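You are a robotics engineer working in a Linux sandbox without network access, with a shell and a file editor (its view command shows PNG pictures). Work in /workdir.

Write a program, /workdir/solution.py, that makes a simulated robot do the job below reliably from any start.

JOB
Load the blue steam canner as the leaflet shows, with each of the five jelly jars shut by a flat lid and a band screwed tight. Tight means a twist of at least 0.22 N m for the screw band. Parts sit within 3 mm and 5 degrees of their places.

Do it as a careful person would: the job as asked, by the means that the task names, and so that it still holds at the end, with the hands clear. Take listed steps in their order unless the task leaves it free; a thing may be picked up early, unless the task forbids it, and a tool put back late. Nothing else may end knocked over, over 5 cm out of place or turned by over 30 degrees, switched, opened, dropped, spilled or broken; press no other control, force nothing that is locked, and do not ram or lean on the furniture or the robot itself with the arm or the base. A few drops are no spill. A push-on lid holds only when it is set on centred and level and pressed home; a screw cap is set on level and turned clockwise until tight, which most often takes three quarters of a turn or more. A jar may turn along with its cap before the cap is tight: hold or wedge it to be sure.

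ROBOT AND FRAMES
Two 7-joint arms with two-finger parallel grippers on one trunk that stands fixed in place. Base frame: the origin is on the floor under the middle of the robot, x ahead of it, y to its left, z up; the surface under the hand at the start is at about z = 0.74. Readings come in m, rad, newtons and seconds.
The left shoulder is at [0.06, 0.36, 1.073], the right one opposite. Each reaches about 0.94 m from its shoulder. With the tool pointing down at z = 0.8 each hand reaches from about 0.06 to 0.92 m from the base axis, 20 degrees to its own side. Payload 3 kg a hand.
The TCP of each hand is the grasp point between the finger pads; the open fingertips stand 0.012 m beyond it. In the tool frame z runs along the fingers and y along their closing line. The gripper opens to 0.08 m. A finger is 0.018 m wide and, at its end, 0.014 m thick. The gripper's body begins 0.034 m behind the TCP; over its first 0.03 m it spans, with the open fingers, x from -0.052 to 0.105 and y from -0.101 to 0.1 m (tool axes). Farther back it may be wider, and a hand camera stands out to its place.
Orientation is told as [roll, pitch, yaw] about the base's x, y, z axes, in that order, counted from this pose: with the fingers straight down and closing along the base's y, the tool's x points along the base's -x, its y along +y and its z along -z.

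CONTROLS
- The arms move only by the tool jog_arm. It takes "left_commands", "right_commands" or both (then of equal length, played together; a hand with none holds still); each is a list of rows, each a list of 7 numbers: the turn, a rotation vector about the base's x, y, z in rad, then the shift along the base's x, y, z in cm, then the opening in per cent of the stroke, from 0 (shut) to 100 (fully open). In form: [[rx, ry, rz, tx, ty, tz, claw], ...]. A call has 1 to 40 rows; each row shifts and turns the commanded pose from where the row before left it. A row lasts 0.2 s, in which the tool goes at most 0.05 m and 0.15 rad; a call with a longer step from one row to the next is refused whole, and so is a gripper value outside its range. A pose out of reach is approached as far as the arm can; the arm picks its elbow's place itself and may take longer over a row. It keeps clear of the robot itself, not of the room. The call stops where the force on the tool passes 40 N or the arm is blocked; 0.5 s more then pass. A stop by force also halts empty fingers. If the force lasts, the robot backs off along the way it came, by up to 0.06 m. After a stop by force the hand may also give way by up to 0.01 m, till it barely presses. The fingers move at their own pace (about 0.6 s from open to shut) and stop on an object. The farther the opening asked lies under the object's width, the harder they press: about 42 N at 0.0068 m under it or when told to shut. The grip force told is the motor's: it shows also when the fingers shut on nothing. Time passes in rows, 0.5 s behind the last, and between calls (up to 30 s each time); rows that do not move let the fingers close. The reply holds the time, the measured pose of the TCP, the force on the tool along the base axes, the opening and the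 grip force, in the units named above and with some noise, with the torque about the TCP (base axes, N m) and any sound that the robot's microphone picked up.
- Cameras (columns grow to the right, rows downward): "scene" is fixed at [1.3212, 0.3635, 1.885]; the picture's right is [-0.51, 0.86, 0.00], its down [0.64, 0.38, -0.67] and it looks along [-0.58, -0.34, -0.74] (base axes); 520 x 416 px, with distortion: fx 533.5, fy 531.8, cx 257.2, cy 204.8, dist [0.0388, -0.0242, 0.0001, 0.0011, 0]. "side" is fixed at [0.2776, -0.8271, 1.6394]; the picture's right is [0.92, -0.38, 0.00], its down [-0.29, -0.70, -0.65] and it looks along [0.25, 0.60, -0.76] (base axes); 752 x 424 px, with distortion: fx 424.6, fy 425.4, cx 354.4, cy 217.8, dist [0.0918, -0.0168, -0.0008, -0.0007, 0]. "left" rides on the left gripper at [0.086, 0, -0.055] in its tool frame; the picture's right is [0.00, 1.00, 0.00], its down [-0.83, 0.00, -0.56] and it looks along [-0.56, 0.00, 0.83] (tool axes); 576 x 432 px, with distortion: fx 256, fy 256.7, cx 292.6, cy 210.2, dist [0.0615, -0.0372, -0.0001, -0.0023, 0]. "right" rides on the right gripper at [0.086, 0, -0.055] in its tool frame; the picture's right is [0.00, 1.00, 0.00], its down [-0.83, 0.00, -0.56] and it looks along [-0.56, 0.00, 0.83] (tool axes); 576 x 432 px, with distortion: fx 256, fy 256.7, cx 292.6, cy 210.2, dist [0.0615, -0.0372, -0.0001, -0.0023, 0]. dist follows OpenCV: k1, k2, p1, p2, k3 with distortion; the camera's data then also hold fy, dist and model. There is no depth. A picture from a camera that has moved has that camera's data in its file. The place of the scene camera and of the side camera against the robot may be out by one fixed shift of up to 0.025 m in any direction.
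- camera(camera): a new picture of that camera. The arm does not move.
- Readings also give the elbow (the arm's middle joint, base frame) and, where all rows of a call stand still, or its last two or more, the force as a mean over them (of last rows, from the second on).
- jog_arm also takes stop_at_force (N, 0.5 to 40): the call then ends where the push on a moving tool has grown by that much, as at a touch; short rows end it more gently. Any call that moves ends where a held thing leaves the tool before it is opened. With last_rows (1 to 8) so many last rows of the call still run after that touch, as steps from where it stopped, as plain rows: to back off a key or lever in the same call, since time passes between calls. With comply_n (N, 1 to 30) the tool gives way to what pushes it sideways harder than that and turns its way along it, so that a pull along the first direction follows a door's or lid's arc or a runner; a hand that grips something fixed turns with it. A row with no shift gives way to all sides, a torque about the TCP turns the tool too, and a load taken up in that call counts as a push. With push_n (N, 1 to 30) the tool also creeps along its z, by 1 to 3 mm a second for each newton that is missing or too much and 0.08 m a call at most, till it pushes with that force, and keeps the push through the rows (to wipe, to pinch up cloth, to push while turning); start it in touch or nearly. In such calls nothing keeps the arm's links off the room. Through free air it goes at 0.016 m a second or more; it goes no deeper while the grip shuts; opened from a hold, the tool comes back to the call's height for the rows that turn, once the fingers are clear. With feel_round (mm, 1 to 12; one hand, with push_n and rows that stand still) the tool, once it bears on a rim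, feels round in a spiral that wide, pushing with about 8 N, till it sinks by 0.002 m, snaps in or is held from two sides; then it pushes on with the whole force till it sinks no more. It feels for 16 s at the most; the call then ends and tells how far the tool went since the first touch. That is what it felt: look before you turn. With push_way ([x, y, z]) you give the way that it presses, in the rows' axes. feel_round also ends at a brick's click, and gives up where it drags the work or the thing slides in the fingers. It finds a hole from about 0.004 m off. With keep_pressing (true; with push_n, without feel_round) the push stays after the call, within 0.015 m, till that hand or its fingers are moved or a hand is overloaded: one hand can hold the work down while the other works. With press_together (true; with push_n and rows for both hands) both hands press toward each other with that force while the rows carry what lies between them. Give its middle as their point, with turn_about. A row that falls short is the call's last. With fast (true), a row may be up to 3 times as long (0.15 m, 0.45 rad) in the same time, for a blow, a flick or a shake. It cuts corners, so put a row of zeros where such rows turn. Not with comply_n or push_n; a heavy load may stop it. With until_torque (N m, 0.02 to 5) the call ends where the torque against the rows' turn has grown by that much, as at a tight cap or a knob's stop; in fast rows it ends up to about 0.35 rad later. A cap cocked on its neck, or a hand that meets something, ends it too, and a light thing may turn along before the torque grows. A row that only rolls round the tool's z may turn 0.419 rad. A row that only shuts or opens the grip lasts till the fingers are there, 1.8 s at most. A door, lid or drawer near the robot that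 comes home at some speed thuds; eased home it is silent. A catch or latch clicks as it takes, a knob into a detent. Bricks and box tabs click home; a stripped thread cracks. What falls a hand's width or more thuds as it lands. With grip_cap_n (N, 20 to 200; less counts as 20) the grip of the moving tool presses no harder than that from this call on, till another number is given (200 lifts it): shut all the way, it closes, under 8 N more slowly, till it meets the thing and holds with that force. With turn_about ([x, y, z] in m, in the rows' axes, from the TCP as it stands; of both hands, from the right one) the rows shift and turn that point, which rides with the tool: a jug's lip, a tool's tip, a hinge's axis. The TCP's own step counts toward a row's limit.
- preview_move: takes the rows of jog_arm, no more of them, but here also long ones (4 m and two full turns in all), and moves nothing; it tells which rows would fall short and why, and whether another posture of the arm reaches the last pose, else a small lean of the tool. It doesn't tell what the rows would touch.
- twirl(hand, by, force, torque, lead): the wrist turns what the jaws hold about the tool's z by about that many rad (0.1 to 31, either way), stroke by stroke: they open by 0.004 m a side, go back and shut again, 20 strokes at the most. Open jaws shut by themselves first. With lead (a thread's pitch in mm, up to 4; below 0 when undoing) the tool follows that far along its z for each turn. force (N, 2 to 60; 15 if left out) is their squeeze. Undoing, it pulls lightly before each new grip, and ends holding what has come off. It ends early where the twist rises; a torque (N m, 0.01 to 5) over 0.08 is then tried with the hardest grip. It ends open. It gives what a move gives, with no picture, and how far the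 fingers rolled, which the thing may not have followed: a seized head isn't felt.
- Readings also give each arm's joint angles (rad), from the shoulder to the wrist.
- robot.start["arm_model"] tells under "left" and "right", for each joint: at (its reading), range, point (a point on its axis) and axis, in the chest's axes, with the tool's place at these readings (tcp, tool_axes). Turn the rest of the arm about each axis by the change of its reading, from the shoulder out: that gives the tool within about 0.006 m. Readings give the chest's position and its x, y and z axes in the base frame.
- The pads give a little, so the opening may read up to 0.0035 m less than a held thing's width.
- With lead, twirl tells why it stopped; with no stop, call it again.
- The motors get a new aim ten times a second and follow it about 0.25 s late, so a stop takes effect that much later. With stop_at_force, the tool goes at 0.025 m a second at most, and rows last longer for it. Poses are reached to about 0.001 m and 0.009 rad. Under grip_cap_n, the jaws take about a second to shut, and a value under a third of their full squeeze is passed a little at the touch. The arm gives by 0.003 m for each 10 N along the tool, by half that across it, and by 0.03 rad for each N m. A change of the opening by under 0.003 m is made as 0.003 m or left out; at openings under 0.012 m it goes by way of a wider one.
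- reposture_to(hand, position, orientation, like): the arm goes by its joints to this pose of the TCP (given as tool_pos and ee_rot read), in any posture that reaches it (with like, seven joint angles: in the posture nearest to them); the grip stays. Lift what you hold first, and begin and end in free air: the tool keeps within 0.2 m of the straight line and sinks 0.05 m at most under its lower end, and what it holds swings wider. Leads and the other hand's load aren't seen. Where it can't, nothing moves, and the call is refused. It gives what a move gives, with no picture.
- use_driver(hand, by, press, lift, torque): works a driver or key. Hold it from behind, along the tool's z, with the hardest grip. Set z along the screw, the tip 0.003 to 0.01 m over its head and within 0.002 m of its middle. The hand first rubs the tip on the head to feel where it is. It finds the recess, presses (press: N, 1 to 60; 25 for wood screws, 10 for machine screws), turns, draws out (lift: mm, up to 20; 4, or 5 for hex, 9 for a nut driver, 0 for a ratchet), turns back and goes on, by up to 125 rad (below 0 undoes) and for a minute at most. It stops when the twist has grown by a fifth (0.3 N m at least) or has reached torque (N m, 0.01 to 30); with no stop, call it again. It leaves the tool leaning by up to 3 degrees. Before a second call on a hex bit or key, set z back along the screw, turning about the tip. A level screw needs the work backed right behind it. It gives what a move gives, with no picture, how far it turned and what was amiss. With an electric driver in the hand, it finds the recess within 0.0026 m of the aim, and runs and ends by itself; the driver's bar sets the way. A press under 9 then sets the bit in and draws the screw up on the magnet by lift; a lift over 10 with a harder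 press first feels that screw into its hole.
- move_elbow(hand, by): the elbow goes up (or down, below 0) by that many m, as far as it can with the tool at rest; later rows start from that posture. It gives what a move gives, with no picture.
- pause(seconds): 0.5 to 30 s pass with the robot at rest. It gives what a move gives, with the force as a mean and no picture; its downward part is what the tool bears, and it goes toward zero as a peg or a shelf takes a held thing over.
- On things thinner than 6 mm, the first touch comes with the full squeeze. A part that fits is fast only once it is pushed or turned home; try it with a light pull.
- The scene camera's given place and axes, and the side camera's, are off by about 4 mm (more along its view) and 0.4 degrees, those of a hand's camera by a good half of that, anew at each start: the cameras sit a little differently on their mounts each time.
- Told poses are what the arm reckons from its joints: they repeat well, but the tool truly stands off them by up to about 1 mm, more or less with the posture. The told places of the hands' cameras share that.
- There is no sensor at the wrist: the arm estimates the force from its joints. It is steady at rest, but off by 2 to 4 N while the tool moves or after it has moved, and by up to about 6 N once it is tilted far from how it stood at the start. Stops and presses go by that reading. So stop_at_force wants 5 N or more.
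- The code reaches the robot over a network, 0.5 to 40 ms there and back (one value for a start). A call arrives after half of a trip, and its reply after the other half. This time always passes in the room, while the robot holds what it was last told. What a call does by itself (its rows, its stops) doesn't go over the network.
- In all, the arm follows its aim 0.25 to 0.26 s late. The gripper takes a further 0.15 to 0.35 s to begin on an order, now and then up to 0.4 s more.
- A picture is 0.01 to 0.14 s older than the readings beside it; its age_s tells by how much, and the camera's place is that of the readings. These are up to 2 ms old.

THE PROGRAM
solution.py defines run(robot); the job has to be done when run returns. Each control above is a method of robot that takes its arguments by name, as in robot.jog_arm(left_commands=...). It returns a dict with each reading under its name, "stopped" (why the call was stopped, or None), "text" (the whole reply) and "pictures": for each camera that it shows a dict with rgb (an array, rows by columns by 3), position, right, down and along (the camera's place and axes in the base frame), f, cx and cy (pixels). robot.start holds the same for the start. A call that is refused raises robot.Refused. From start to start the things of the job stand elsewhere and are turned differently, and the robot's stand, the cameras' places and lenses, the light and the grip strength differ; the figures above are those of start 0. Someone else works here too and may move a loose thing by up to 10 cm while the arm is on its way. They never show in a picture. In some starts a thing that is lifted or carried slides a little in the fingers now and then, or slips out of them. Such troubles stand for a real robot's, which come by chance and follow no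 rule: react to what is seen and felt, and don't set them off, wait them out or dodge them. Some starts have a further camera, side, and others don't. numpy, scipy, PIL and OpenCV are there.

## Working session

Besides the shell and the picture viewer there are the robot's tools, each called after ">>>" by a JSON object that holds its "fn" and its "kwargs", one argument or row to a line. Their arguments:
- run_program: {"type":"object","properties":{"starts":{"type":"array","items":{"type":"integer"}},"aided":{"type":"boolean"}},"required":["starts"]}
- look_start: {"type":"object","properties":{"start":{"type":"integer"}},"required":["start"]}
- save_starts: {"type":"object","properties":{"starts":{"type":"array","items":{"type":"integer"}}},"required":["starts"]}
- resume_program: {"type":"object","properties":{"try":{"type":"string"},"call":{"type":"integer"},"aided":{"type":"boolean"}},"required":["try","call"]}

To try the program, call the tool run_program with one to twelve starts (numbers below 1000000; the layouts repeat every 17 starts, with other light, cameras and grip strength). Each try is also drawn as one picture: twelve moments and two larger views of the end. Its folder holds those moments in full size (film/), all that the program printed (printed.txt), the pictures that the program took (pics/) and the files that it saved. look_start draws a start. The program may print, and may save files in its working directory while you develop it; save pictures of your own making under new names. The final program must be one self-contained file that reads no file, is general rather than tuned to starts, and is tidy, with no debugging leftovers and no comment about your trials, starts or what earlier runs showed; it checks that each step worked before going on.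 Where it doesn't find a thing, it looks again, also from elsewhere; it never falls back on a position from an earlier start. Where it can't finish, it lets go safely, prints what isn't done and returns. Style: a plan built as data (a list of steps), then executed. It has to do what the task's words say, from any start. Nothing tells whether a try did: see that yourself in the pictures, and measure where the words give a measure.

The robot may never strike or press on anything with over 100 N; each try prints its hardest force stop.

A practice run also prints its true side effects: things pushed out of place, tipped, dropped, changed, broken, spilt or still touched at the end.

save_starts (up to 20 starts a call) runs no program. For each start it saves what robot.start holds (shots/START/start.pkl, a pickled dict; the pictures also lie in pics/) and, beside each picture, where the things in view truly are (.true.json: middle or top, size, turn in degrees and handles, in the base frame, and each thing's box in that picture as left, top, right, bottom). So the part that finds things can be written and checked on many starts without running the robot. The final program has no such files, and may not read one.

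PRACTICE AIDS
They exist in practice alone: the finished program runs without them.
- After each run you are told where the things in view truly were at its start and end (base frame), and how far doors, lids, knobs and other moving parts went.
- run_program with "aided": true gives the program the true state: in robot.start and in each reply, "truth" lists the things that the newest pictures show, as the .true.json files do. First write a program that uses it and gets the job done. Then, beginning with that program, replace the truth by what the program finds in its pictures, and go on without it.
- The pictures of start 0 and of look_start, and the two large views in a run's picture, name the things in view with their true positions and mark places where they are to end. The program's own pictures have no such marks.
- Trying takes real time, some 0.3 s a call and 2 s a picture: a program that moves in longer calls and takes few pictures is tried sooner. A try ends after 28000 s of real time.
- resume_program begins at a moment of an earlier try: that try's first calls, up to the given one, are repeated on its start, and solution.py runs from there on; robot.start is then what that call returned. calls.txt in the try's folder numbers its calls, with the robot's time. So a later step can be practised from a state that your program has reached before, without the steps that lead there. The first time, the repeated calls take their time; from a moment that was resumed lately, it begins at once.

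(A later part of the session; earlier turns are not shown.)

```bash
cd /workdir/dev; sed -n 1,430p job.py
```

```text
class Job:
    """What is known of the table and the canner, and the steps of the work."""

    def __init__(self, robot):
        readings = dict(robot.start)
        self.left, self.right = Arm(robot, readings, "left"), Arm(robot, readings, "right")
        self.pan, self.leaflet = None, None
        self.rack, self.rack_yaw = None, None
        self.pockets = ["empty"] * 5  # then jar, lid, band, screwed, lifted and tight
        self.jars = np.zeros((5, 3))
        self.dome = None
        self.table = {kind: [] for kind in SHAPES}
        self.misses = {kind: [] for kind in SHAPES}
        self.views = []
        self.attempt = 0

    def missing(self):
        """How many things of each kind are still outside the canner."""
        jars, lids, bands = np.cumsum([self.pockets.count(state) for state in ("empty", "jar", "lid")])
        return {"dome": int(self.dome is None), "rack": int(self.rack is None), "jar": jars, "lid": lids, "band": bands,
                "shut jar": self.pockets.count("lifted"), "block": 1}

    def seated(self):
        """The feet of the jars that stand in the rack."""
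        return [foot for foot, state in zip(self.jars, self.pockets) if state not in ("empty", "lifted")]

    # Getting about

    @property
    def cruise(self):
        """The height at which a hand passes over everything."""
        return CRUISE if self.dome is None else HIGH

    def other(self, arm):
        return self.right if arm is self.left else self.left

    def route(self, arm, point, axes):
        """Up, in from the leaflet and the edge of the reach, across while turning, out and down."""
        height = max(point[2], HIGH if arm.hold and arm.hold.kind == "dome" else self.cruise)
        swing = Rotation.from_matrix(axes @ arm.axes.T).magnitude()
        if apart(point, arm.pos) < 0.008 and swing < 0.05:
            return [(point, axes)]

        def inside(end):
            end = at(end, max(height, end[2]))
            end[0] = min(end[0], np.inf if self.pan is None else self.pan[0] + 0.02)
            return end - max(0.0, apart(end, arm.shoulder) - 0.70) * heading(bearing(end, arm.shoulder))

        poses = [(at(arm.pos, max(height, arm.pos[2])), arm.axes)]
        if apart(point, arm.pos) > 0.04 or swing > 0.2:
            poses += [(inside(arm.pos), arm.axes), (inside(point), axes)]
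        poses += [(at(point, height), axes)]
        path = arm.path([(arm.within_reach(*pose), pose[1]) for pose in poses], 0.044)[1:]
        return [(arm.within_reach(*pose), pose[1]) for pose in path] + [(point, axes)]

    def travel(self, arm, point, axes):
        """Take the route to a pose; where a joint comes to its end on the way, set out anew from home."""
        if arm.lobby is not None:
            arm.straighten()
        try:
            arm.follow(self.route(arm, point, axes))
        except OutOfReach:
            arm.straighten()
            arm.follow(self.route(arm, point, axes))

    def park(self, arm):
        """Take the hand home, out of the other one's way, and undo any drift of the elbow."""
        if np.linalg.norm(arm.pos - arm.home) > 0.02:
            self.travel(arm, arm.home, attitude(0))
        if abs(arm.read("joint angles") - EASY_POSTURE).max() > 0.55:
            arm.straighten()

    def arm_for(self, point, usual, reach=0.86):
        """The usual arm, unless only the other one gets there; the idle one is taken out of the way."""
        arm = min((usual, self.other(usual)), key=lambda one: max(reach, apart(point, one.shoulder)))
        self.park(self.other(arm))
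        return arm

    def obstacles(self, point, spare, within):
        """Rings (x, y, inner radius, outer radius, top) for the things round a point, but for those within spare."""
        things = [(kind, foot) for kind, feet in self.table.items() for foot in feet]
        things += [("jar", foot) for foot in self.seated()]
        things += [(kind, foot) for kind, foot in (("rack", self.rack), ("dome", self.dome)) if foot is not None]
        things = [(kind, foot) for kind, foot in things if apart(foot, point) >= spare] + [("pan", self.pan)]
        rings = [(*foot[:2], *radii, foot[2] + top) for kind, foot in things for *radii, top in SHAPES[kind]]
        return np.array([one for one in rings if apart(one, point) < one[3] + within]).reshape(-1, 5)

    def off_leaflet(self, points):
        """How far points are clear of the leaflet and what it hides."""
        foot, yaw = self.leaflet
        back, side, z = np.moveaxis((points - foot) @ turn(yaw * UP), -1, 0)
        return np.max([LEAFLET_SLOPE * z - back, abs(side) - LEAFLET_HALF, z - LEAFLET_HEIGHT], 0)

    def awkwardness(self, arm, point, yaws, lean, opening, spare=0.012):
        """How badly the hand fits at the point with each of the yaws; infinite where it can't."""
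        axes = attitude(yaws, lean)
        hand = point + hand_outline(opening) @ axes.swapaxes(1, 2)
        rings = np.r_[self.obstacles(point, spare, 0.15), [(0, 0, -1, 9, TABLE - 0.001)]]
        away = apart(hand[:, :, None], rings)
        gaps = np.maximum(np.maximum(away - rings[:, 3], rings[:, 2] - away), hand[..., 2:] - rings[:, 4]).min(1)
        leaflet = self.off_leaflet(hand).min(1)
        gaps = np.c_[gaps, leaflet]
        roll = abs(wrap(yaws - arm.easy_yaw(point)))
        stretch = np.maximum(arm.stretch(point, axes), arm.stretch(point + 0.04 * UP, axes))
        cost = ((1 - gaps / 0.012).clip(0) ** 2).sum(1) + 0.01 * roll ** 2 + lean ** 2
        cost += 20 * (stretch - 0.69).clip(0) + 15 * (0.045 - leaflet).clip(0)
        return np.where((gaps.min(1) > -0.002) & (roll < 2.55) & (stretch < 0.706), cost, np.inf)

    def choose(self, arm, picks, place, opening, most):
        """The number of the pick that suits the hand best, and its attitudes there and at the place, with one lean."""
        options = []
        for lean in np.linspace(-most, most, 2 * round(most / 0.07) + 1):
            *costs, later = (self.awkwardness(arm, point, YAWS, lean, opening) for point in (*picks, place))
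            options += [(cost.min() + later.min(), number, YAWS[[cost.argmin(), later.argmin()]], lean)
                        for number, cost in enumerate(costs)]
        cost, number, yaws, lean = min(options, key=lambda one: one[0])
        require(np.isfinite(cost), f"the {arm.name} hand has no room or reach there")
        return number, *attitude(yaws, lean)

    # Looking

    def look_at(self, arm, point, roll, height):
        """A view straight down on a point, with the wrist rolled from the middle of its range."""
        yaw = arm.easy_yaw(point) + roll
        self.travel(arm, arm.within_reach(at(point, height), attitude(yaw)), attitude(yaw))
        return arm.look()

    def seek(self, arm, near, find):
        """What find makes of the hand's view; where that is nothing, of views from other sides."""
        found, upright = find(arm.look()), turn(-yaw_of(arm.axes) * UP) @ arm.axes
        point = at(near, max(arm.pos[2] + 0.01, CRUISE - 0.02))
        yaws = arm.easy_yaw(near) + np.array([1.6, 0.0, -1.6])
        for yaw in sorted(yaws, key=lambda yaw: -abs(wrap(yaw - yaw_of(arm.axes))))[:2]:
            if found is None:
                axes = turn(yaw * UP) @ upright
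                self.travel(arm, arm.within_reach(point, axes), axes)
                found = find(arm.look())
        return found

    def sight(self, arm, kind, near, half=0.012):
        """The foot of a thing near a point that the hand is over."""
        foot = self.seek(arm, near, lambda view: locate(view, kind, near, half))
        require(foot is not None, f"the {kind} isn't where it was")
        return foot

    def sight_round(self, arm, kind, near, half=0.015):
        """A thing's foot as the mean of views from three sides."""
        feet = [locate(self.look_at(arm, near, roll, HIGH), kind, near, half) for roll in (2.1, 0.0, -2.1)]
        feet = np.array([foot for foot in feet if foot is not None])
        require(len(feet) > 1 and np.ptp(feet, 0).max() < 0.72 * half, f"the {kind} isn't where it was")
        return feet.mean(0)

    def survey(self):
        """Find the pan and all that still stands on the table."""
        self.views = []
        for arm in (self.left, self.right):
            self.overlook(arm, (0.52, arm.side * 0.28), -0.2)
        rough = self.find_pan() if self.pan is None else self.pan
        x, y, _ = AHEAD if rough is None else rough
        for arm in (self.right, self.left):
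            self.overlook(arm, (x - 0.2, y + arm.side * 0.1), -0.2)
            self.overlook(arm, (min(x - 0.02, 0.7), y + arm.side * 0.33), -0.1)
        foot = self.find_pan()
        require(foot is not None, "the pan isn't in view")
        self.move_pan(foot, 0.008)
        self.leaflet = self.leaflet or find_leaflet(self.views, self.pan)
        for kind, count in self.missing().items():
            self.table[kind] = self.find_loose(kind, count)
        if not self.table["rail"]:
            pairs = [(a, b) for a, b in itertools.combinations(self.table["lid"], 2) if apart(a, b) < 0.07]
            self.table["rail"] = [a + share * (b - a) for a, b in pairs for share in np.linspace(-0.35, 1.35, 8)]
        self.table["meter"] = self.find_glints()[:1]

    def find_pan(self):
        """The pan's foot in the survey's views, or None; once it is covered, going by the dome's knob."""
        kind, z = ("pan", TABLE) if self.dome is None else ("dome", self.dome[2])
        found = search(self.views, kind, at(AHEAD, z), 0.32)
        return at(found[0][1], TABLE) if found else None

    def overlook(self, arm, point, lean):
        """Add a view from high over a point to the survey; each new attempt looks from another place."""
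        self.park(self.other(arm))
        arm.opening = 0.08
        self.travel(arm, at(point, 1.06) + (0, (0.0, 0.04, -0.04)[self.attempt % 3], 0), attitude(0, lean))
        self.views.append(arm.look())

    def find_glints(self):
        """Places where the thermometer may be, the likeliest first: the table's edge glints too."""
        taken = [(self.pan, 0.11)] + [(foot, SHAPES[kind][0][1] + 0.008) for kind in PARTS for foot in self.table[kind]]
        front = min([self.pan[0] - 0.2] + [point[0] for point in self.table["rail"]]) - 0.03
        return [point for point in self.ranked("meter", search_patches(self.views, "metal", self.pan, (0.28, 0.66)))
                if point[0] > front and all(apart(point, foot) > radius for foot, radius in taken)]

    def move_pan(self, foot, slack=0.0):
        """Note where the pan is seen; what it holds goes along when it has really moved."""
        if self.pan is not None and apart(foot, self.pan) > 0.008 and self.rack is not None:
            self.rack, self.jars = self.rack + foot - self.pan, self.jars + foot - self.pan
            self.dome = None if self.dome is None else at(foot, self.dome[2])
        if self.pan is None or apart(foot, self.pan) > slack:
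            self.pan = foot

    def ranked(self, kind, found):
        """The places of some finds, given as (score, place), the likeliest first; the leaflet's pictures don't count.

        Lids belong on their rail, a band looks like a shut jar, the dome gleams and a close look may have failed.
        """

        def trust(score, foot):
            alike = self.table["band"] if kind == "shut jar" else []
            doubts = sum(apart(foot, other) < 0.03 for other in self.misses[kind])
            doubts += 2 * any(apart(foot, other) < 0.06 for other in alike)
            doubts += kind != "dome" and any(apart(foot, other) < 0.1 for other in self.table["dome"])
            return score * 0.45 ** doubts + 0.05 * (foot[2] >= RAIL)

        return [foot for _, foot in sorted(found, key=lambda one: -trust(*one)) if self.off_leaflet(foot) > 0.008]

    def find_loose(self, kind, count):
        """The likeliest feet of so many parts; a mere patch of the right colour may be one that has fallen over."""
        if not count:
            return []
        levels, half = (RAIL, TABLE) if kind == "lid" else (TABLE,), (0.32, 0.66)
        found = [one for z in levels for one in search(self.views, kind, at(self.pan, z), half)]
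        if kind in BODIES:
            patches = search_patches(self.views, BODIES[kind].patches[0][2], self.pan, half)
            found += [(0.15 * score, point) for score, point in patches]
        feet = []
        for foot in self.ranked(kind, found):
            near = min(apart(foot, arm.shoulder) for arm in (self.left, self.right)) < 0.92
            if near and apart(foot, self.pan) > 0.115 and all(apart(foot, other) > 0.04 for other in feet):
                feet.append(foot)
        return feet[:count]

    def calibrate_camera(self, arm):
        """Learn the true place of the hand's camera from three views of the rack's steam holes."""
        foot = self.loose("rack")[0] if self.rack is None else self.rack
        self.park(self.other(arm))
        found = calibrate([self.look_at(arm, foot, arm.side * roll, 0.88) for roll in (2, 0, -2)], foot)
        self.misses["rack"] += [] if found else [foot]
        require(found, "the rack's holes aren't clear")
        arm.camera.mount, foot, self.rack_yaw = found
        if self.rack is None:
            self.table["rack"] = [foot]
        else:
            self.rack = foot

    def loose(self, kind):
        """The feet of the parts of a kind that are seen on the table."""
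        require(self.table[kind], f"no {kind} is in view")
        return self.table[kind]

    # Taking and setting down

    def approach(self, arm, kind, foot, axes, opening):
        """Hover close over a thing; returns its foot once two looks agree on it."""
        arm.opening, top = opening, LOOKS[kind].circles[-1 if kind == "rack" else 0][1]
        self.travel(arm, arm.within_reach(at(foot, max(CRUISE, foot[2] + top + 0.06)), axes), axes)
        first = self.sight(arm, kind, foot, 0.007 if kind == "knob" else 0.02)
        require(apart(first, foot) < 0.012, f"the {kind} has moved")
        self.travel(arm, first + (top + 0.026) * UP, axes)
        foot = self.sight(arm, kind, first, 0.008)
        require(apart(first, foot) < 0.006, f"the {kind} is moving")
        self.travel(arm, foot + (top + 0.022) * UP, axes)
        arm.align(foot + (top + 0.022) * UP, axes)
        return foot

    def grasp(self, arm, kind, point, width):
        """Close on a thing at this point. For a lid the fingertips may rest on the table, and the grip is light."""
        if kind == "lid" and arm.axes[2, 2] < -0.8:
            left = arm.creep(point + 0.005 * UP) + 0.005
            left = arm.creep(point, step=0.0004, force=5) if left < 0.007 else left
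        else:
            left = arm.creep(point)
        if left > 0.0036:
            self.table["bump"] += [arm.pos + arm.axes @ (0, side * (arm.width / 2 + 0.007), 0.012) for side in (-1, 1)]
            raise Trouble(f"the hand met something on its way to the {kind}")
        self.table["bump"] = []
        arm.grip(0.0, 20 if kind == "lid" else 200)
        require(arm.holds(width), f"the {kind} isn't properly between the fingers")

    def fetch(self, arm, kind, seat):
        """Take the handiest part of a kind off the table; returns the hand's attitude for setting it on the seat."""
        part, feet = PARTS[kind], self.loose(kind)
        self.park(self.other(arm))
        foot = feet[0]
        try:
            points = [grip_point(kind, foot) for foot in feet]
            number, pick, place = self.choose(arm, points, seat + part.grip * UP, part.opening, part.lean)
            foot = feet.pop(number)
            foot = self.approach(arm, kind, foot, pick, part.opening)
        except Trouble:
            self.misses[kind].append(foot)
            if kind in BODIES:
                self.put_right(self.arm_for(foot, arm, 0.78), kind, foot)
            raise
        self.misses[kind].append(foot)  # until it is in the hand
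        self.grasp(arm, kind, grip_point(kind, foot), part.width)
        self.misses[kind].pop()
        arm.hold = Hold(kind, arm.pos[2] - foot[2], arm.pos, pick)
        arm.move(arm.pos + 0.015 * UP, pick, step=0.008)
        require(arm.holds(part.width), f"the {kind} slipped out")
        return place

    def lower(self, arm, seat, axes, hover, depth, aim=None):
        """Set what the hand holds on its seat, which aim finds anew in a view; depth is how far it goes in.

        Where it lands on an edge instead, the places round about are tried in turn.
        """
        kind, drop = arm.hold.kind, max(arm.hold.drop, FINGERTIP)
        above = arm.within_reach(seat + (drop + hover) * UP, axes)
        for aside in PROBES * (0.0013 if kind == "band" else 0.0022):
            self.travel(arm, above, axes)
            require(arm.width > 0.01, f"the {kind} slipped out")
            view = arm.look()
            slide = 0.0 if kind == "lid" else slide_of(view, kind, arm.pos - drop * UP)
            if aim:
                found = aim(view)
                seat = self.seek(arm, seat, aim) if found is None else found
                require(seat is not None, f"the place for the {kind} isn't where it was")
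            point = seat + (drop + slide) * UP + turn(yaw_of(axes) * UP) @ aside
            self.travel(arm, point + (depth + 0.005) * UP, axes)
            arm.align(point + (depth + 0.005) * UP, axes)
            arm.creep(point - (min(0.004, depth / 2) + max(slide, 0.0)) * UP, step=0.0015, force=6)
            require(arm.width > 0.01, f"the {kind} slipped out")
            if arm.pos[2] - point[2] < np.clip(depth - 0.0013, 0.003, 0.006):
                return seat
        raise Trouble(f"the {kind} doesn't go into its place")

    def release(self, arm, opening, rise=0.05):
        """Open the fingers and draw them up."""
        arm.grip(opening)
        arm.hold = None
        arm.move(arm.pos + 0.02 * UP, step=0.01)
        arm.move(arm.within_reach(arm.pos + (rise - 0.02) * UP, arm.axes))

    def let_go(self):
        """Put back whatever is held, then take both hands clear."""
        for arm in sorted((self.left, self.right), key=lambda one: one.hold is not None):
            if arm.hold and arm.width > 0.003:
                self.travel(arm, arm.within_reach(arm.hold.origin + 0.08 * UP, arm.hold.axes), arm.hold.axes)
                arm.creep(at(arm.hold.origin, max(arm.hold.origin[2] - 0.006, TABLE + 0.014)), step=0.003)
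            arm.hold = None
            if arm.opening == 0:
                arm.grip(min(0.08, arm.width + 0.012))
            if arm.lobby is None:
                arm.jog(arm.rows([(arm.within_reach(arm.pos + 0.04 * UP, arm.axes), arm.axes)], 0.015))
            self.park(arm)

    # Things that lie anyhow

    def inspect(self, arm, kind, near):
        """The middle and axis of a thing near a point, from views all round it, or None."""
        rolls, in_rack = np.array([2.3, 1.15, 0.0, -1.15, -2.3]), apart(near, self.pan) < 0.09
        cameras = near - 0.07 * heading(arm.easy_yaw(near) + rolls)
        rolls = rolls if in_rack else rolls[apart(cameras, self.pan) > 0.11][:4]
        views = [self.look_at(arm, near, roll, self.cruise) for roll in rolls]
        fit, middle, axis = find_body(views, kind, near, RESTS_IN_RACK if in_rack else BODIES[kind].rests)
        return (middle, axis) if fit > BODIES[kind].fit else None

    def grip_across(self, arm, point, axis, opening, later):
        """The hand's best attitude for closing across an axis, as squarely as there is room for.

        later tells the cost of that axis in the tool's axes.
        """
        yaws = wrap(bearing(axis, UP) + YAWS)
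        for skew in (0.06, 0.2, 0.4, 0.7):
            some, options = yaws[abs(attitude(yaws)[..., 1] @ axis) < skew], []
            for lean in np.linspace(-0.96, 0.96, 41):
                costs = self.awkwardness(arm, point, some, lean, opening)
                options += [(cost + later(axis @ axes), axes) for cost, axes in zip(costs, attitude(some, lean))
                            if np.isfinite(cost)]
            if options:
                return min(options, key=lambda one: one[0])[1]
        raise Trouble(f"the {arm.name} hand has no room or reach there")

    def take(self, arm, kind, point, axes, width):
        """Come down on a thing, take it and draw it out from under the pan's rim."""
        arm.opening = min(width + 0.016, 0.059)
        self.travel(arm, point + 0.052 * UP, axes)
        arm.align(point + 0.05 * UP, axes)
        self.grasp(arm, kind, point, width)
        arm.hold = Hold(kind, 0.0, arm.pos, axes)
        clear = (point[2] < 0.78) * max(0.0, 0.136 - apart(point, self.pan)) * heading(bearing(point, self.pan))
        arm.follow([(point + 0.008 * UP, axes), (point + 0.012 * UP + clear, axes)], step=0.008)
        require(arm.holds(width), f"the {kind} slipped out")

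    def set_aside(self, arm, kind, height, lean):
        """Give what the hand holds a free spot to be put back on, turned so that it can't roll to the table's front."""
        spots = level_grid(self.pan + (-0.09, -self.pan[1], height), (0.09, 0.3), 0.015).reshape(-1, 3)
        rings = self.obstacles(self.pan, 0.0, np.inf)
        room = (apart(spots[:, None], rings) - rings[:, 3]).min(1).clip(max=0.12)
        far = np.maximum(apart(spots, self.left.shoulder), apart(spots, self.right.shoulder))
        spot = spots[np.argmax(room - 0.05 * far - (far - 0.76).clip(0))]
        yaws = arm.easy_yaw(spot) + np.r_[-2.3:-0.8:0.1, 0.9:2.4:0.1]
        costs = self.awkwardness(arm, spot, yaws, lean, 0.064) + np.sin(yaws) ** 2
        arm.hold = Hold(kind, 0.0, spot, attitude(yaws[costs.argmin()], lean))

    def face_off(self, arm, middle, lean, roll=0.0):
        """Hold a thing's middle before the other hand's open fingers, both hands leaning alike and this one rolled."""
        other, meeting = self.other(arm), np.array([self.pan[0] - 0.17, 0.0, CRUISE if lean < 1 else 1.0])
        axes, facing = (attitude(-one.side * np.pi / 2, lean) for one in (arm, other))
        axes, other.opening = axes @ turn(-arm.side * roll * UP), 0.066
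        self.park(arm)
        arm.reach_in(meeting - axes @ middle, axes)
        other.reach_in(meeting - 0.07 * facing[:, 2], facing)

    def gauge(self, arm, kind, middle, axis):
        """Measure a thing in the hand from three sides; its middle and axis are in the tool's axes."""
        other, views = self.other(arm), [self.left.look(), self.right.look()]
        other.roll(-other.side * np.pi / 2)
        views.append(other.look())
        other.roll(other.side * np.pi / 2)
        fit, middle, axis = find_held(views, kind, arm.pos, arm.axes, middle, axis)
        require(fit > 0.1 and arm.width > 0.003, f"the {kind} isn't in the hand")
        return (middle - arm.pos) @ arm.axes, axis @ arm.axes

    def hand_over(self, giver, kind, middle, axis, lean, depth, width):
        """Pass a thing to the other hand, which takes it from its top, depth short of its middle and leaning by lean.

        Its middle and axis are given in the giver's axes and returned in the taker's.
        """
        taker = self.other(giver)
        crossed = np.pi / 2 if kind in ("lid", "band") else 0.0
        self.face_off(giver, middle, (np.pi + lean + np.arctan2(axis[0], axis[2])) / 2, crossed)
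        middle, axis = self.gauge(giver, kind, middle, axis)
        middle, axis, facing = giver.pos + giver.axes @ middle, giver.axes @ axis, taker.axes
        taker.align(middle - (depth + 0.027) * facing[:, 2], facing)
        self.grasp(taker, kind, middle - depth * facing[:, 2], width)
        giver.grip(0.064)
```

```bash
cd /workdir/dev; sed -n 431,840p job.py
```

```text
        giver.hold = None
        height, tipped = (PARTS[kind].grip, 0.0) if kind in PARTS else (STEM_TIP - 0.005, 0.6)
        self.set_aside(taker, kind, height, lean + tipped)
        giver.move(giver.pos - 0.05 * giver.axes[:, 2], step=0.01)
        return taker, (middle - taker.pos) @ taker.axes, axis @ taker.axes

    def put_right(self, arm, kind, near):
        """Whether there is a part near this point; if so, take it so that it is put back upright on a free spot."""
        found = self.inspect(arm, kind, near)
        if not found or any(apart(found[0], foot) < 0.018 for foot in self.seated()):
            return False
        (middle, axis), part, half = found, PARTS[kind], BODIES[kind].half
        self.table[kind] = [foot for foot in self.table[kind] if apart(foot, middle) > 0.03]
        depth, flat, in_rack = part.grip - half, abs(axis[2]) > 0.6, apart(middle, self.pan) < 0.1
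        point = middle + depth * axis * (np.sign(axis[2]) if flat else -1.0 * ("jar" in kind and not in_rack))
        point[2] = max(point[2], OVER_PAN * in_rack, TABLE + part.grip * flat)
        axes = self.grip_across(arm, point, axis, 0.059, lambda own: 300 * own[0] ** 2 if flat else 1 + own[0])
        self.take(arm, kind, point, axes, part.width)
        self.misses[kind] = [foot for foot in self.misses[kind] if apart(foot, near) > 0.03]
        middle, axis = (middle - arm.hold.origin) @ axes, axis @ axes
        if not in_rack and (axis[2] > 0.6 or "jar" in kind and axis[0] < -0.6):
            self.hand_over(arm, kind, middle, axis, 0.0, depth, part.width)
        elif flat:
            self.set_aside(arm, kind, part.grip, 0.0)
        else:
            lean = 0.45 * np.sign(-axis[0]) if kind == "band" else np.clip(np.arctan(-axis[2] / axis[0]), -0.35, 0.6)
            self.set_aside(arm, kind, part.width / 2, lean)
        return True

    # The rack

    def load_rack(self):
        """Set the rack in the middle of the pan."""
        arm, part = self.right, PARTS["rack"]
        if self.rack is None:
            arm = self.arm_for(self.loose("rack")[0], arm)
            self.move_pan(self.sight_round(arm, "pan", self.pan))
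            seat = at(self.pan, part.seat)
            self.lower(arm, seat, self.fetch(arm, "rack", seat), 0.06, 0.034)
            self.release(arm, part.opening, 0.07)
            self.rack = seat
        self.rack = self.sight(arm, "rack", self.rack)

    def centre_rack(self):
        """Shift the rack back to the pan's middle where the work has moved either of them."""
        arm = self.arm_for(self.rack, self.right)
        self.move_pan(self.sight_round(arm, "pan", self.pan), 0.0015)
        for _ in range(3):
            foot = self.sight_round(arm, "knob", self.rack, 0.007)
            self.rack, self.jars = foot, self.jars + foot - self.rack
            if apart(self.rack, self.pan) < 0.0013:
                return
            self.turn_rack(0.0)

    def serve(self, arm, state, reach):
        """The next pocket in this state; the rack is turned first if none of them is within the reach."""
        due = np.array([one == state for one in self.pockets])

        def distances(angle):
            return np.where(due, apart(pocket_floors(self.rack, self.rack_yaw + angle), arm.shoulder), np.inf)

        def merit(angle):
            excess = distances(angle) - (reach - 0.004)
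            return (excess < 0).sum() - 0.1 * abs(angle) - 20 * max(0.0, excess.min())

        if distances(0).min() > reach:
            self.turn_rack(max(np.radians(np.arange(-180, 180, 4)), key=merit))
        return int(np.argmax(np.where(distances(0) <= max(reach, distances(0).min()), distances(0), 0)))

    def turn_rack(self, angle):
        """Turn the rack in the pan by its knob, taking its weight off the pan meanwhile."""
        arm, part = self.arm_for(self.rack, self.right), PARTS["rack"]
        count = int(abs(angle) / 1.05) + 1
        for stroke in [angle / count] * count:
            point, yaws, options = self.rack + (part.grip + 0.002) * UP, np.radians(np.arange(-180, 180, 6)), []
            for lean in np.linspace(-0.24, 0.24, 9):
                free = arm.stretch(point, attitude(yaws + stroke, lean)) < 0.704
                free &= abs(wrap(yaws - arm.easy_yaw(point)) + stroke) < 2.55
                costs = np.where(free, self.awkwardness(arm, point, yaws, lean, 0.030), np.inf)
                options.append((costs.min(), yaws[costs.argmin()], lean))
            cost, yaw, lean = min(options)
            require(np.isfinite(cost), "the hand has no room at the rack's knob")
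            foot = self.approach(arm, "knob", self.rack, attitude(yaw, lean), 0.030)
            self.grasp(arm, "knob", at(foot, point[2]), part.width)
            start, way = arm.pos, at(self.pan - arm.pos, 0).clip(-0.004, 0.004)
            poses = [(start + share * way + 0.0045 * UP, attitude(yaw + share * stroke, lean))
                     for share in np.linspace(0, 1, 16)]
            arm.follow(poses + [(start + way, poses[-1][1])], step=0.0015)
            self.rack, self.jars = at(start + way, part.seat), self.jars + at(start + way - self.rack, 0)
            self.note_turn(stroke)
            self.release(arm, 0.030, 0.08)
            self.follow_rack(arm.look(), np.linspace(-stroke, 0.1 * stroke, 45))

    def note_turn(self, angle):
        self.rack_yaw += angle
        self.jars = self.rack + (self.jars - self.rack) @ turn(angle * UP).T

    def follow_rack(self, view, angles):
        """Note by which of these angles the rack is turned from where it should be, going by the jars in it."""
        play, turns = level_grid(np.zeros(3), 0.004, 0.001).reshape(-1, 1, 3), turn(np.outer(angles, UP))
        fits = []
        for foot, state in zip(self.jars, self.pockets):
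            if state != "empty":
                kind, z = TOPS[state]
                feet = (at(self.rack, z) + turns @ at(foot - self.rack, 0) + play).reshape(-1, 3)
                fits.append((circle_fit(view, kind, feet) * coloured(view, kind, feet)).reshape(-1, len(angles)))
        fits = ndimage.gaussian_filter1d(np.max(fits, 1).mean(0), 1.0)
        require(fits.max() > 0.18, "the jars in the rack aren't clear")
        self.note_turn(angles[fits.argmax()])

    # Jars, lids and bands

    def sight_pocket(self, view, pocket):
        """The middle of a pocket's floor, going by the steam holes in view, or None."""
        yaw, dots, holes = match_holes(view, self.rack, self.rack_yaw + RACK_PLAY)
        own = holes // 7 == pocket
        if own.sum() < 3 and len(holes) < 10:
            return None
        errors = dots - rack_holes(self.rack, yaw)[holes]
        self.rack_yaw = yaw if len(holes) >= 10 else self.rack_yaw
        return pocket_floors(self.rack, yaw)[pocket] + np.median(errors[own] if own.sum() >= 3 else errors, 0)

    def got_there(self, arm, kind, seat, within):
        """Whether a try that went wrong has left the part on its seat all the same, in two views out of three."""
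        if not self.attempt:
            return False
        self.park(self.other(arm))
        half = max(0.006, within)
        feet = [locate(self.look_at(arm, seat, roll, self.cruise), kind, seat, half) for roll in (1.3, 0.0, -1.3)]
        return sum(foot is not None and apart(foot, seat) < within for foot in feet) > 1

    def clear_pocket(self, arm, kind, pocket, seat):
        """Check that a pocket's floor shows; if not, take out the jar that has fallen there."""

        def floor(view):
            holes = match_holes(view, self.rack, self.rack_yaw + RACK_PLAY)[2]
            return seat if sum(holes // 7 == pocket) >= 5 else None

        if self.seek(arm, seat, floor) is None:
            require(not self.put_right(arm, kind, seat), f"the {kind} leaned in the rack and is taken out")

    def seat_jar(self, arm, kind, pocket, seat):
        """Bring a jar from the table into a pocket."""
        if not self.got_there(arm, kind, seat, 0.0035):
            if self.attempt:
                self.clear_pocket(arm, kind, pocket, seat)
            axes = self.fetch(arm, kind, seat)
            seat = self.lower(arm, seat, axes, 0.1, 0.012, lambda view: self.sight_pocket(view, pocket))
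            self.release(arm, PARTS[kind].opening)
        foot = self.sight(arm, kind, seat)
        require(apart(foot, seat) < 0.004, f"the {kind} isn't in its pocket")
        self.jars[pocket] = foot

    def load_jar(self):
        """Stand a jar in the next empty pocket."""
        pocket = self.serve(self.left, "empty", 0.835)
        self.seat_jar(self.left, "jar", pocket, pocket_floors(self.rack, self.rack_yaw)[pocket])
        self.pockets[pocket] = "jar"

    def sight_top(self, view, kind, pocket, z):
        """The point at the level z over the jar or lid in a pocket, or None."""
        foot = locate(view, kind, at(self.jars[pocket], PARTS[kind].seat), 0.01)
        if foot is None:
            return None
        self.jars[pocket] = at(foot, PARTS["jar"].seat)
        return at(foot, z)

    def load_lid(self):
        """Bring a lid over a jar until the fingertips all but touch the rim, and let it sink on."""
        arm, part = self.right, PARTS["lid"]
        pocket = self.serve(arm, "jar", 0.785)
        rim = at(self.jars[pocket], JAR_RIM + 0.0002)
        if not self.got_there(arm, "lid", at(rim, part.seat), 0.028):
            axes = self.fetch(arm, "lid", rim)
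            rim = self.lower(arm, rim, axes, 0.04, 0.0, lambda view: self.sight_top(view, "jar", pocket, rim[2]))
            self.release(arm, part.opening, 0.04)
        self.centre_lid(arm, at(rim, part.seat))
        self.pockets[pocket] = "lid"

    def centre_lid(self, arm, seat):
        """Check that a lid lies squarely on its jar; if not, push it there."""
        for _ in range(5):
            foot = self.sight(arm, "lid", seat, 0.026)
            if apart(foot, seat) < 0.0019:
                return
            (self.sweep_lid if apart(foot, seat) > 0.0045 else self.square_lid)(arm, foot, seat)
        require(apart(self.sight(arm, "lid", seat), seat) < 0.0045, "the lid lies askew")

    def sweep_lid(self, arm, foot, seat):
        """Straddle a lid that lies far out on its jar, feel for the rim and slide the lid in just above it."""
        point, yaws = at(foot, JAR_RIM + FINGERTIP), bearing(foot, seat) + np.radians([-90, 90])
        axes = attitude(yaws[self.awkwardness(arm, point + 0.003 * UP, yaws, 0.0, 0.062).argmin()])
        arm.opening = 0.062
        self.travel(arm, point + 0.015 * UP, axes)
        arm.align(point + 0.006 * UP, axes)
        arm.creep(point - 0.0015 * UP, step=0.0004, force=5)
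        level = max(arm.pos[2], point[2] - 0.0005) + 0.0005
        arm.move(at(foot, level), axes)
        arm.grip(0.05)
        arm.move(at(seat + 0.0035 * unit(seat - foot), level), axes, step=0.002)
        self.release(arm, 0.056, 0.045)

    def square_lid(self, arm, foot, seat):
        """Centre a lid that is a little out by closing the fingers round the jar's neck."""
        point = seat + 0.008 * UP
        yaws = (bearing(foot, seat) + np.radians([[-90], [90]]) + np.linspace(-0.3, 0.3, 5)).ravel()
        axes = attitude(yaws[self.awkwardness(arm, point, yaws, 0.0, 0.06).argmin()])
        arm.opening = 0.06
        self.travel(arm, point + 0.02 * UP, axes)
        self.grasp(arm, "lid", point, 0.046)
        self.release(arm, 0.056, 0.045)

    def wound_back(self, arm, seat):
        """The hand's attitude at a band with the wrist wound far back and the fingers clear of the next jars."""
        yaws = arm.easy_yaw(seat) + np.arange(1.7, 2.45, 0.1)
        return attitude(yaws[self.awkwardness(arm, seat + PARTS["band"].grip * UP, yaws, 0.0, 0.058).argmin()])

    def load_band(self):
        """Set a band on a jar, unless one is in the making; the hand stays on it for screwing."""
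        if {"band", "screwed", "lifted"} & set(self.pockets):
            return
        arm, part = self.right, PARTS["band"]
        pocket = self.serve(arm, "lid", 0.785)
        seat = at(self.jars[pocket], part.seat)
        if not self.got_there(arm, "band", seat, 0.007):
            self.fetch(arm, "band", seat)
            axes = self.wound_back(arm, seat)
            self.lower(arm, seat, axes, 0.05, 0.007, lambda view: self.sight_top(view, "lid", pocket, part.seat))
        self.pockets[pocket] = "band"

    def screw_down(self):
        """Turn the loose band down its jar's thread, as far as it goes while the jar is free to turn along."""
        self.load_band()
        if "band" not in self.pockets:
            return
        arm, part, pocket = self.right, PARTS["band"], self.pockets.index("band")
        seat = at(self.jars[pocket], part.seat)
        axes, drop = (arm.axes, arm.hold.drop) if arm.hold else (self.wound_back(arm, seat), part.grip)
        if not arm.hold:
            self.park(self.left)
            self.pockets[pocket] = "lid"  # until the band is found on it
            self.grasp(arm, "band", self.approach(arm, "band", seat, axes, 0.058) + drop * UP, part.width)
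            self.pockets[pocket] = "band"
        arm.hold, rows = None, int((wrap(yaw_of(axes) - arm.easy_yaw(seat)) + 2.3) / 0.14)
        for stroke in range(4):
            if stroke > 1 and arm.pos[2] < seat[2] + drop - 0.004:
                break
            if stroke:
                point = arm.pos
                arm.grip(0.058)
                arm.follow([(point + 0.016 * UP, arm.axes), (point + 0.016 * UP, axes)], step=0.008)
                self.grasp(arm, "band", point, part.width)
            arm.jog([arm.row(-0.14 * UP)] * rows, push_n=9, until_torque=0.4)
        self.pockets[pocket] = "screwed"
        self.release(arm, 0.058, 0.03)

    def tighten(self):
        """Lift a jar by its band, hold it with the other hand, twist the band tight and set the jar back."""
        self.screw_down()
        if "lifted" in self.pockets:
            pocket = self.pockets.index("lifted")
            self.seat_jar(self.right, "shut jar", pocket, self.jars[pocket].copy())
            self.pockets[pocket] = "screwed"
        arm, helper, part, pocket = self.right, self.left, PARTS["band"], self.pockets.index("screwed")
        station, back = np.array([self.pan[0] - 0.17, 0.0, 0.93]), np.array([0.0, 1.0, 0.0])
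        level, across = attitude(-np.pi / 2, 1.56), attitude(np.pi / 2)
        seat = at(self.jars[pocket], PARTS["jar"].seat)
        self.park(helper)
        _, axes, _ = self.choose(arm, [seat + 0.063 * UP], seat + 0.063 * UP, 0.058, 0.0)
        self.jars[pocket] = self.approach(arm, "shut jar", seat, axes, 0.060)
        self.grasp(arm, "band", self.jars[pocket] + 0.063 * UP, part.width)
        arm.hold, self.pockets[pocket] = Hold("shut jar", arm.pos[2] - seat[2], arm.pos, axes), "lifted"
        arm.move(arm.pos + 0.02 * UP, axes, step=0.008)
        self.travel(arm, station + 0.037 * UP, across)
        require(arm.holds(part.width), "the jar slipped out")
        helper.opening = 0.075
        helper.reach_in(station + 0.07 * back, level)
        helper.align(station + 0.04 * back, level)
        self.pockets[pocket] = "band"  # should the band have come up alone
        self.grasp(helper, "jar", station, PARTS["jar"].width)
        self.pockets[pocket] = "lifted"
        tight = self.twist(arm, station + 0.037 * UP)
        helper.grip(0.075)
        self.park(helper)
        self.lower(arm, seat, axes, 0.1, 0.012, lambda view: self.sight_pocket(view, pocket))
        self.release(arm, 0.058)
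        self.jars[pocket] = self.sight(arm, "shut jar", seat)
        require(tight, "the band doesn't get tight")
        self.pockets[pocket] = "tight"

    def twist_felt(self, count):
        """The twist that each hand reads, as a mean over some readings."""
        readings = [self.right.call("pause", seconds=0.5) for _ in range(count)]
        return np.mean([(one["right_torque"][2], -one["left_torque"][2]) for one in readings], 0)

    def twist(self, arm, point):
        """Turn the band clockwise, stroke by stroke; tells whether it has resisted well over the twist asked for."""

        def grip_anew(yaw):
            """Returns what the hands read while there is no twist between them."""
            arm.grip(0.059)
            arm.jog(arm.rows([(point, attitude(yaw + 0.05)), (point, attitude(yaw))], 0.01) + [arm.row()] * 2)
            idle = self.twist_felt(5)
            arm.grip(0.0)
            return idle

        felt = []
        for step in range(150):
            if step % 25 == 0:
                idle = grip_anew(np.pi / 2 + 0.6)
            arm.jog([arm.row(-0.025 * UP, -0.000012 * UP)] * 2)
            felt.append(np.mean(self.twist_felt(3) - idle))
            tight = max(felt) > 0.5 or sum(twist > 0.32 for twist in felt) >= 3
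            if tight:
                break
        grip_anew(np.pi / 2)
        return tight

    # The dome and the thermometer

    def load_dome(self):
        """Set the dome on the pan."""
        arm, part = self.left, PARTS["dome"]
        self.park(self.right)
        if self.dome is None:
            self.move_pan(self.sight_round(arm, "pan", self.pan), 0.005)
            seat = at(self.pan, part.seat)
            self.lower(arm, seat, self.fetch(arm, "dome", seat), 0.07, 0.012)
            self.release(arm, part.opening)
            self.dome = seat
        self.dome = self.sight(arm, "dome", self.dome)

    def spot_meter(self):
        """The arm to take the thermometer with, its dial's middle and the way that the dial faces."""
        self.survey()
        for point in self.find_glints()[:6]:
            arm = self.arm_for(point, self.right)
            found = self.inspect(arm, "thermometer", point)
            if found:
                self.table["meter"] = []
                return arm, *found
            self.misses["meter"].append(point)
        raise Trouble("the thermometer isn't in view")

    def over_knob(self, arm, lean):
        """How awkward it is for the hand to reach the dome's knob with this lean, and the best yaw for it."""
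        costs = self.awkwardness(arm, self.dome + (KNOB_TOP + 0.009) * UP, YAWS, lean, 0.052, spare=0.0)
        return costs.min(), YAWS[costs.argmin()]

    def take_by_stem(self, arm, dial, face):
        """Take the thermometer that lies on its face and pass it to the other hand."""
        point = dial - 0.03 * face
        _, axes, _ = self.choose(arm, [point], point, 0.023, 0.63)
        self.take(arm, "thermometer", point, axes, 2 * STEM_RADIUS)
        lean = min(np.arange(0, -0.65, -0.05), key=lambda lean: self.over_knob(self.other(arm), lean)[0])
        return self.hand_over(arm, "thermometer", (dial - point) @ axes, face @ axes, lean, 0.003, 2 * DIAL_RADIUS)

    def take_by_rim(self, arm, dial, face):
        """Take the thermometer so that the hand fits over the knob; where it can't, move it to a free spot first."""
        axes = self.grip_across(arm, dial, face, 0.056, lambda own: min(99, self.over_knob(arm, upright_lean(own))[0]))
        point = dial - 0.003 * axes[:, 2]
        self.take(arm, "thermometer", point, axes, 2 * DIAL_RADIUS)
        if abs(face @ axes[:, 1]) > 0.06 or not np.isfinite(self.over_knob(arm, upright_lean(face @ axes))[0]):
            self.set_aside(arm, "thermometer", point[2] - TABLE, np.arcsin(-axes[2, 0]))
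            raise Trouble("the thermometer lay too closely hemmed in and is moved")
        self.face_off(arm, (dial - point) @ axes, 1.3)
        return arm, (dial - point) @ axes, face @ axes

    def load_meter(self):
        """Take the thermometer, measure how it sits in the hand and put its stem into the dome's knob."""
        if self.got_there(self.left, "dial", self.dome, 0.005):
            return
        arm, dial, face = self.spot_meter()
        arm, dial, face = (self.take_by_stem if face[2] < -0.5 else self.take_by_rim)(arm, dial, face)
        for again in range(4):
            if again:
                self.face_off(arm, dial, 1.3)
            dial, face = self.gauge(arm, "thermometer", dial, face)
            self.park(self.other(arm))
            if self.insert_meter(arm, dial, face):
                return
        raise Trouble("the stem doesn't go into the knob")

    def insert_meter(self, arm, dial, face):
        """Tells whether the stem went into the knob; if not, the hand still holds the thermometer."""
        lean = upright_lean(face)
        cost, yaw = self.over_knob(arm, lean)
        require(np.isfinite(cost), "the hand has no room at the dome's knob")
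        axes = attitude(yaw, lean)
        axes = turn(np.cross(axes @ face, UP)) @ axes
        home = (KNOB_TOP + DIAL_HALF) * UP - axes @ dial
        viewing = attitude(yaw, max(lean, -0.2))
        self.park(arm)
        self.travel(arm, arm.within_reach(self.dome + home + 0.1 * UP, viewing), viewing)
        self.dome = self.sight(arm, "dome", self.dome)
        point = self.dome + home
        self.travel(arm, arm.within_reach(point + 0.07 * UP, axes), axes)
        arm.align(point + (STEM_TIP + 0.003) * UP, axes)
        arm.creep(point - 0.002 * UP, step=0.003, force=6)
        if arm.pos[2] - point[2] > 0.01:
            arm.jog([arm.row()] * 3, push_n=8, feel_round=5, push_way=[0, 0, -1])
        require(arm.width > 0.03, "the thermometer slipped out")
        if arm.pos[2] - point[2] > 0.01:
            return False
        self.release(arm, 0.052)
        require(apart(self.sight(arm, "dial", self.dome), self.dome) < 0.006, "the thermometer isn't in the knob")
        return True
```

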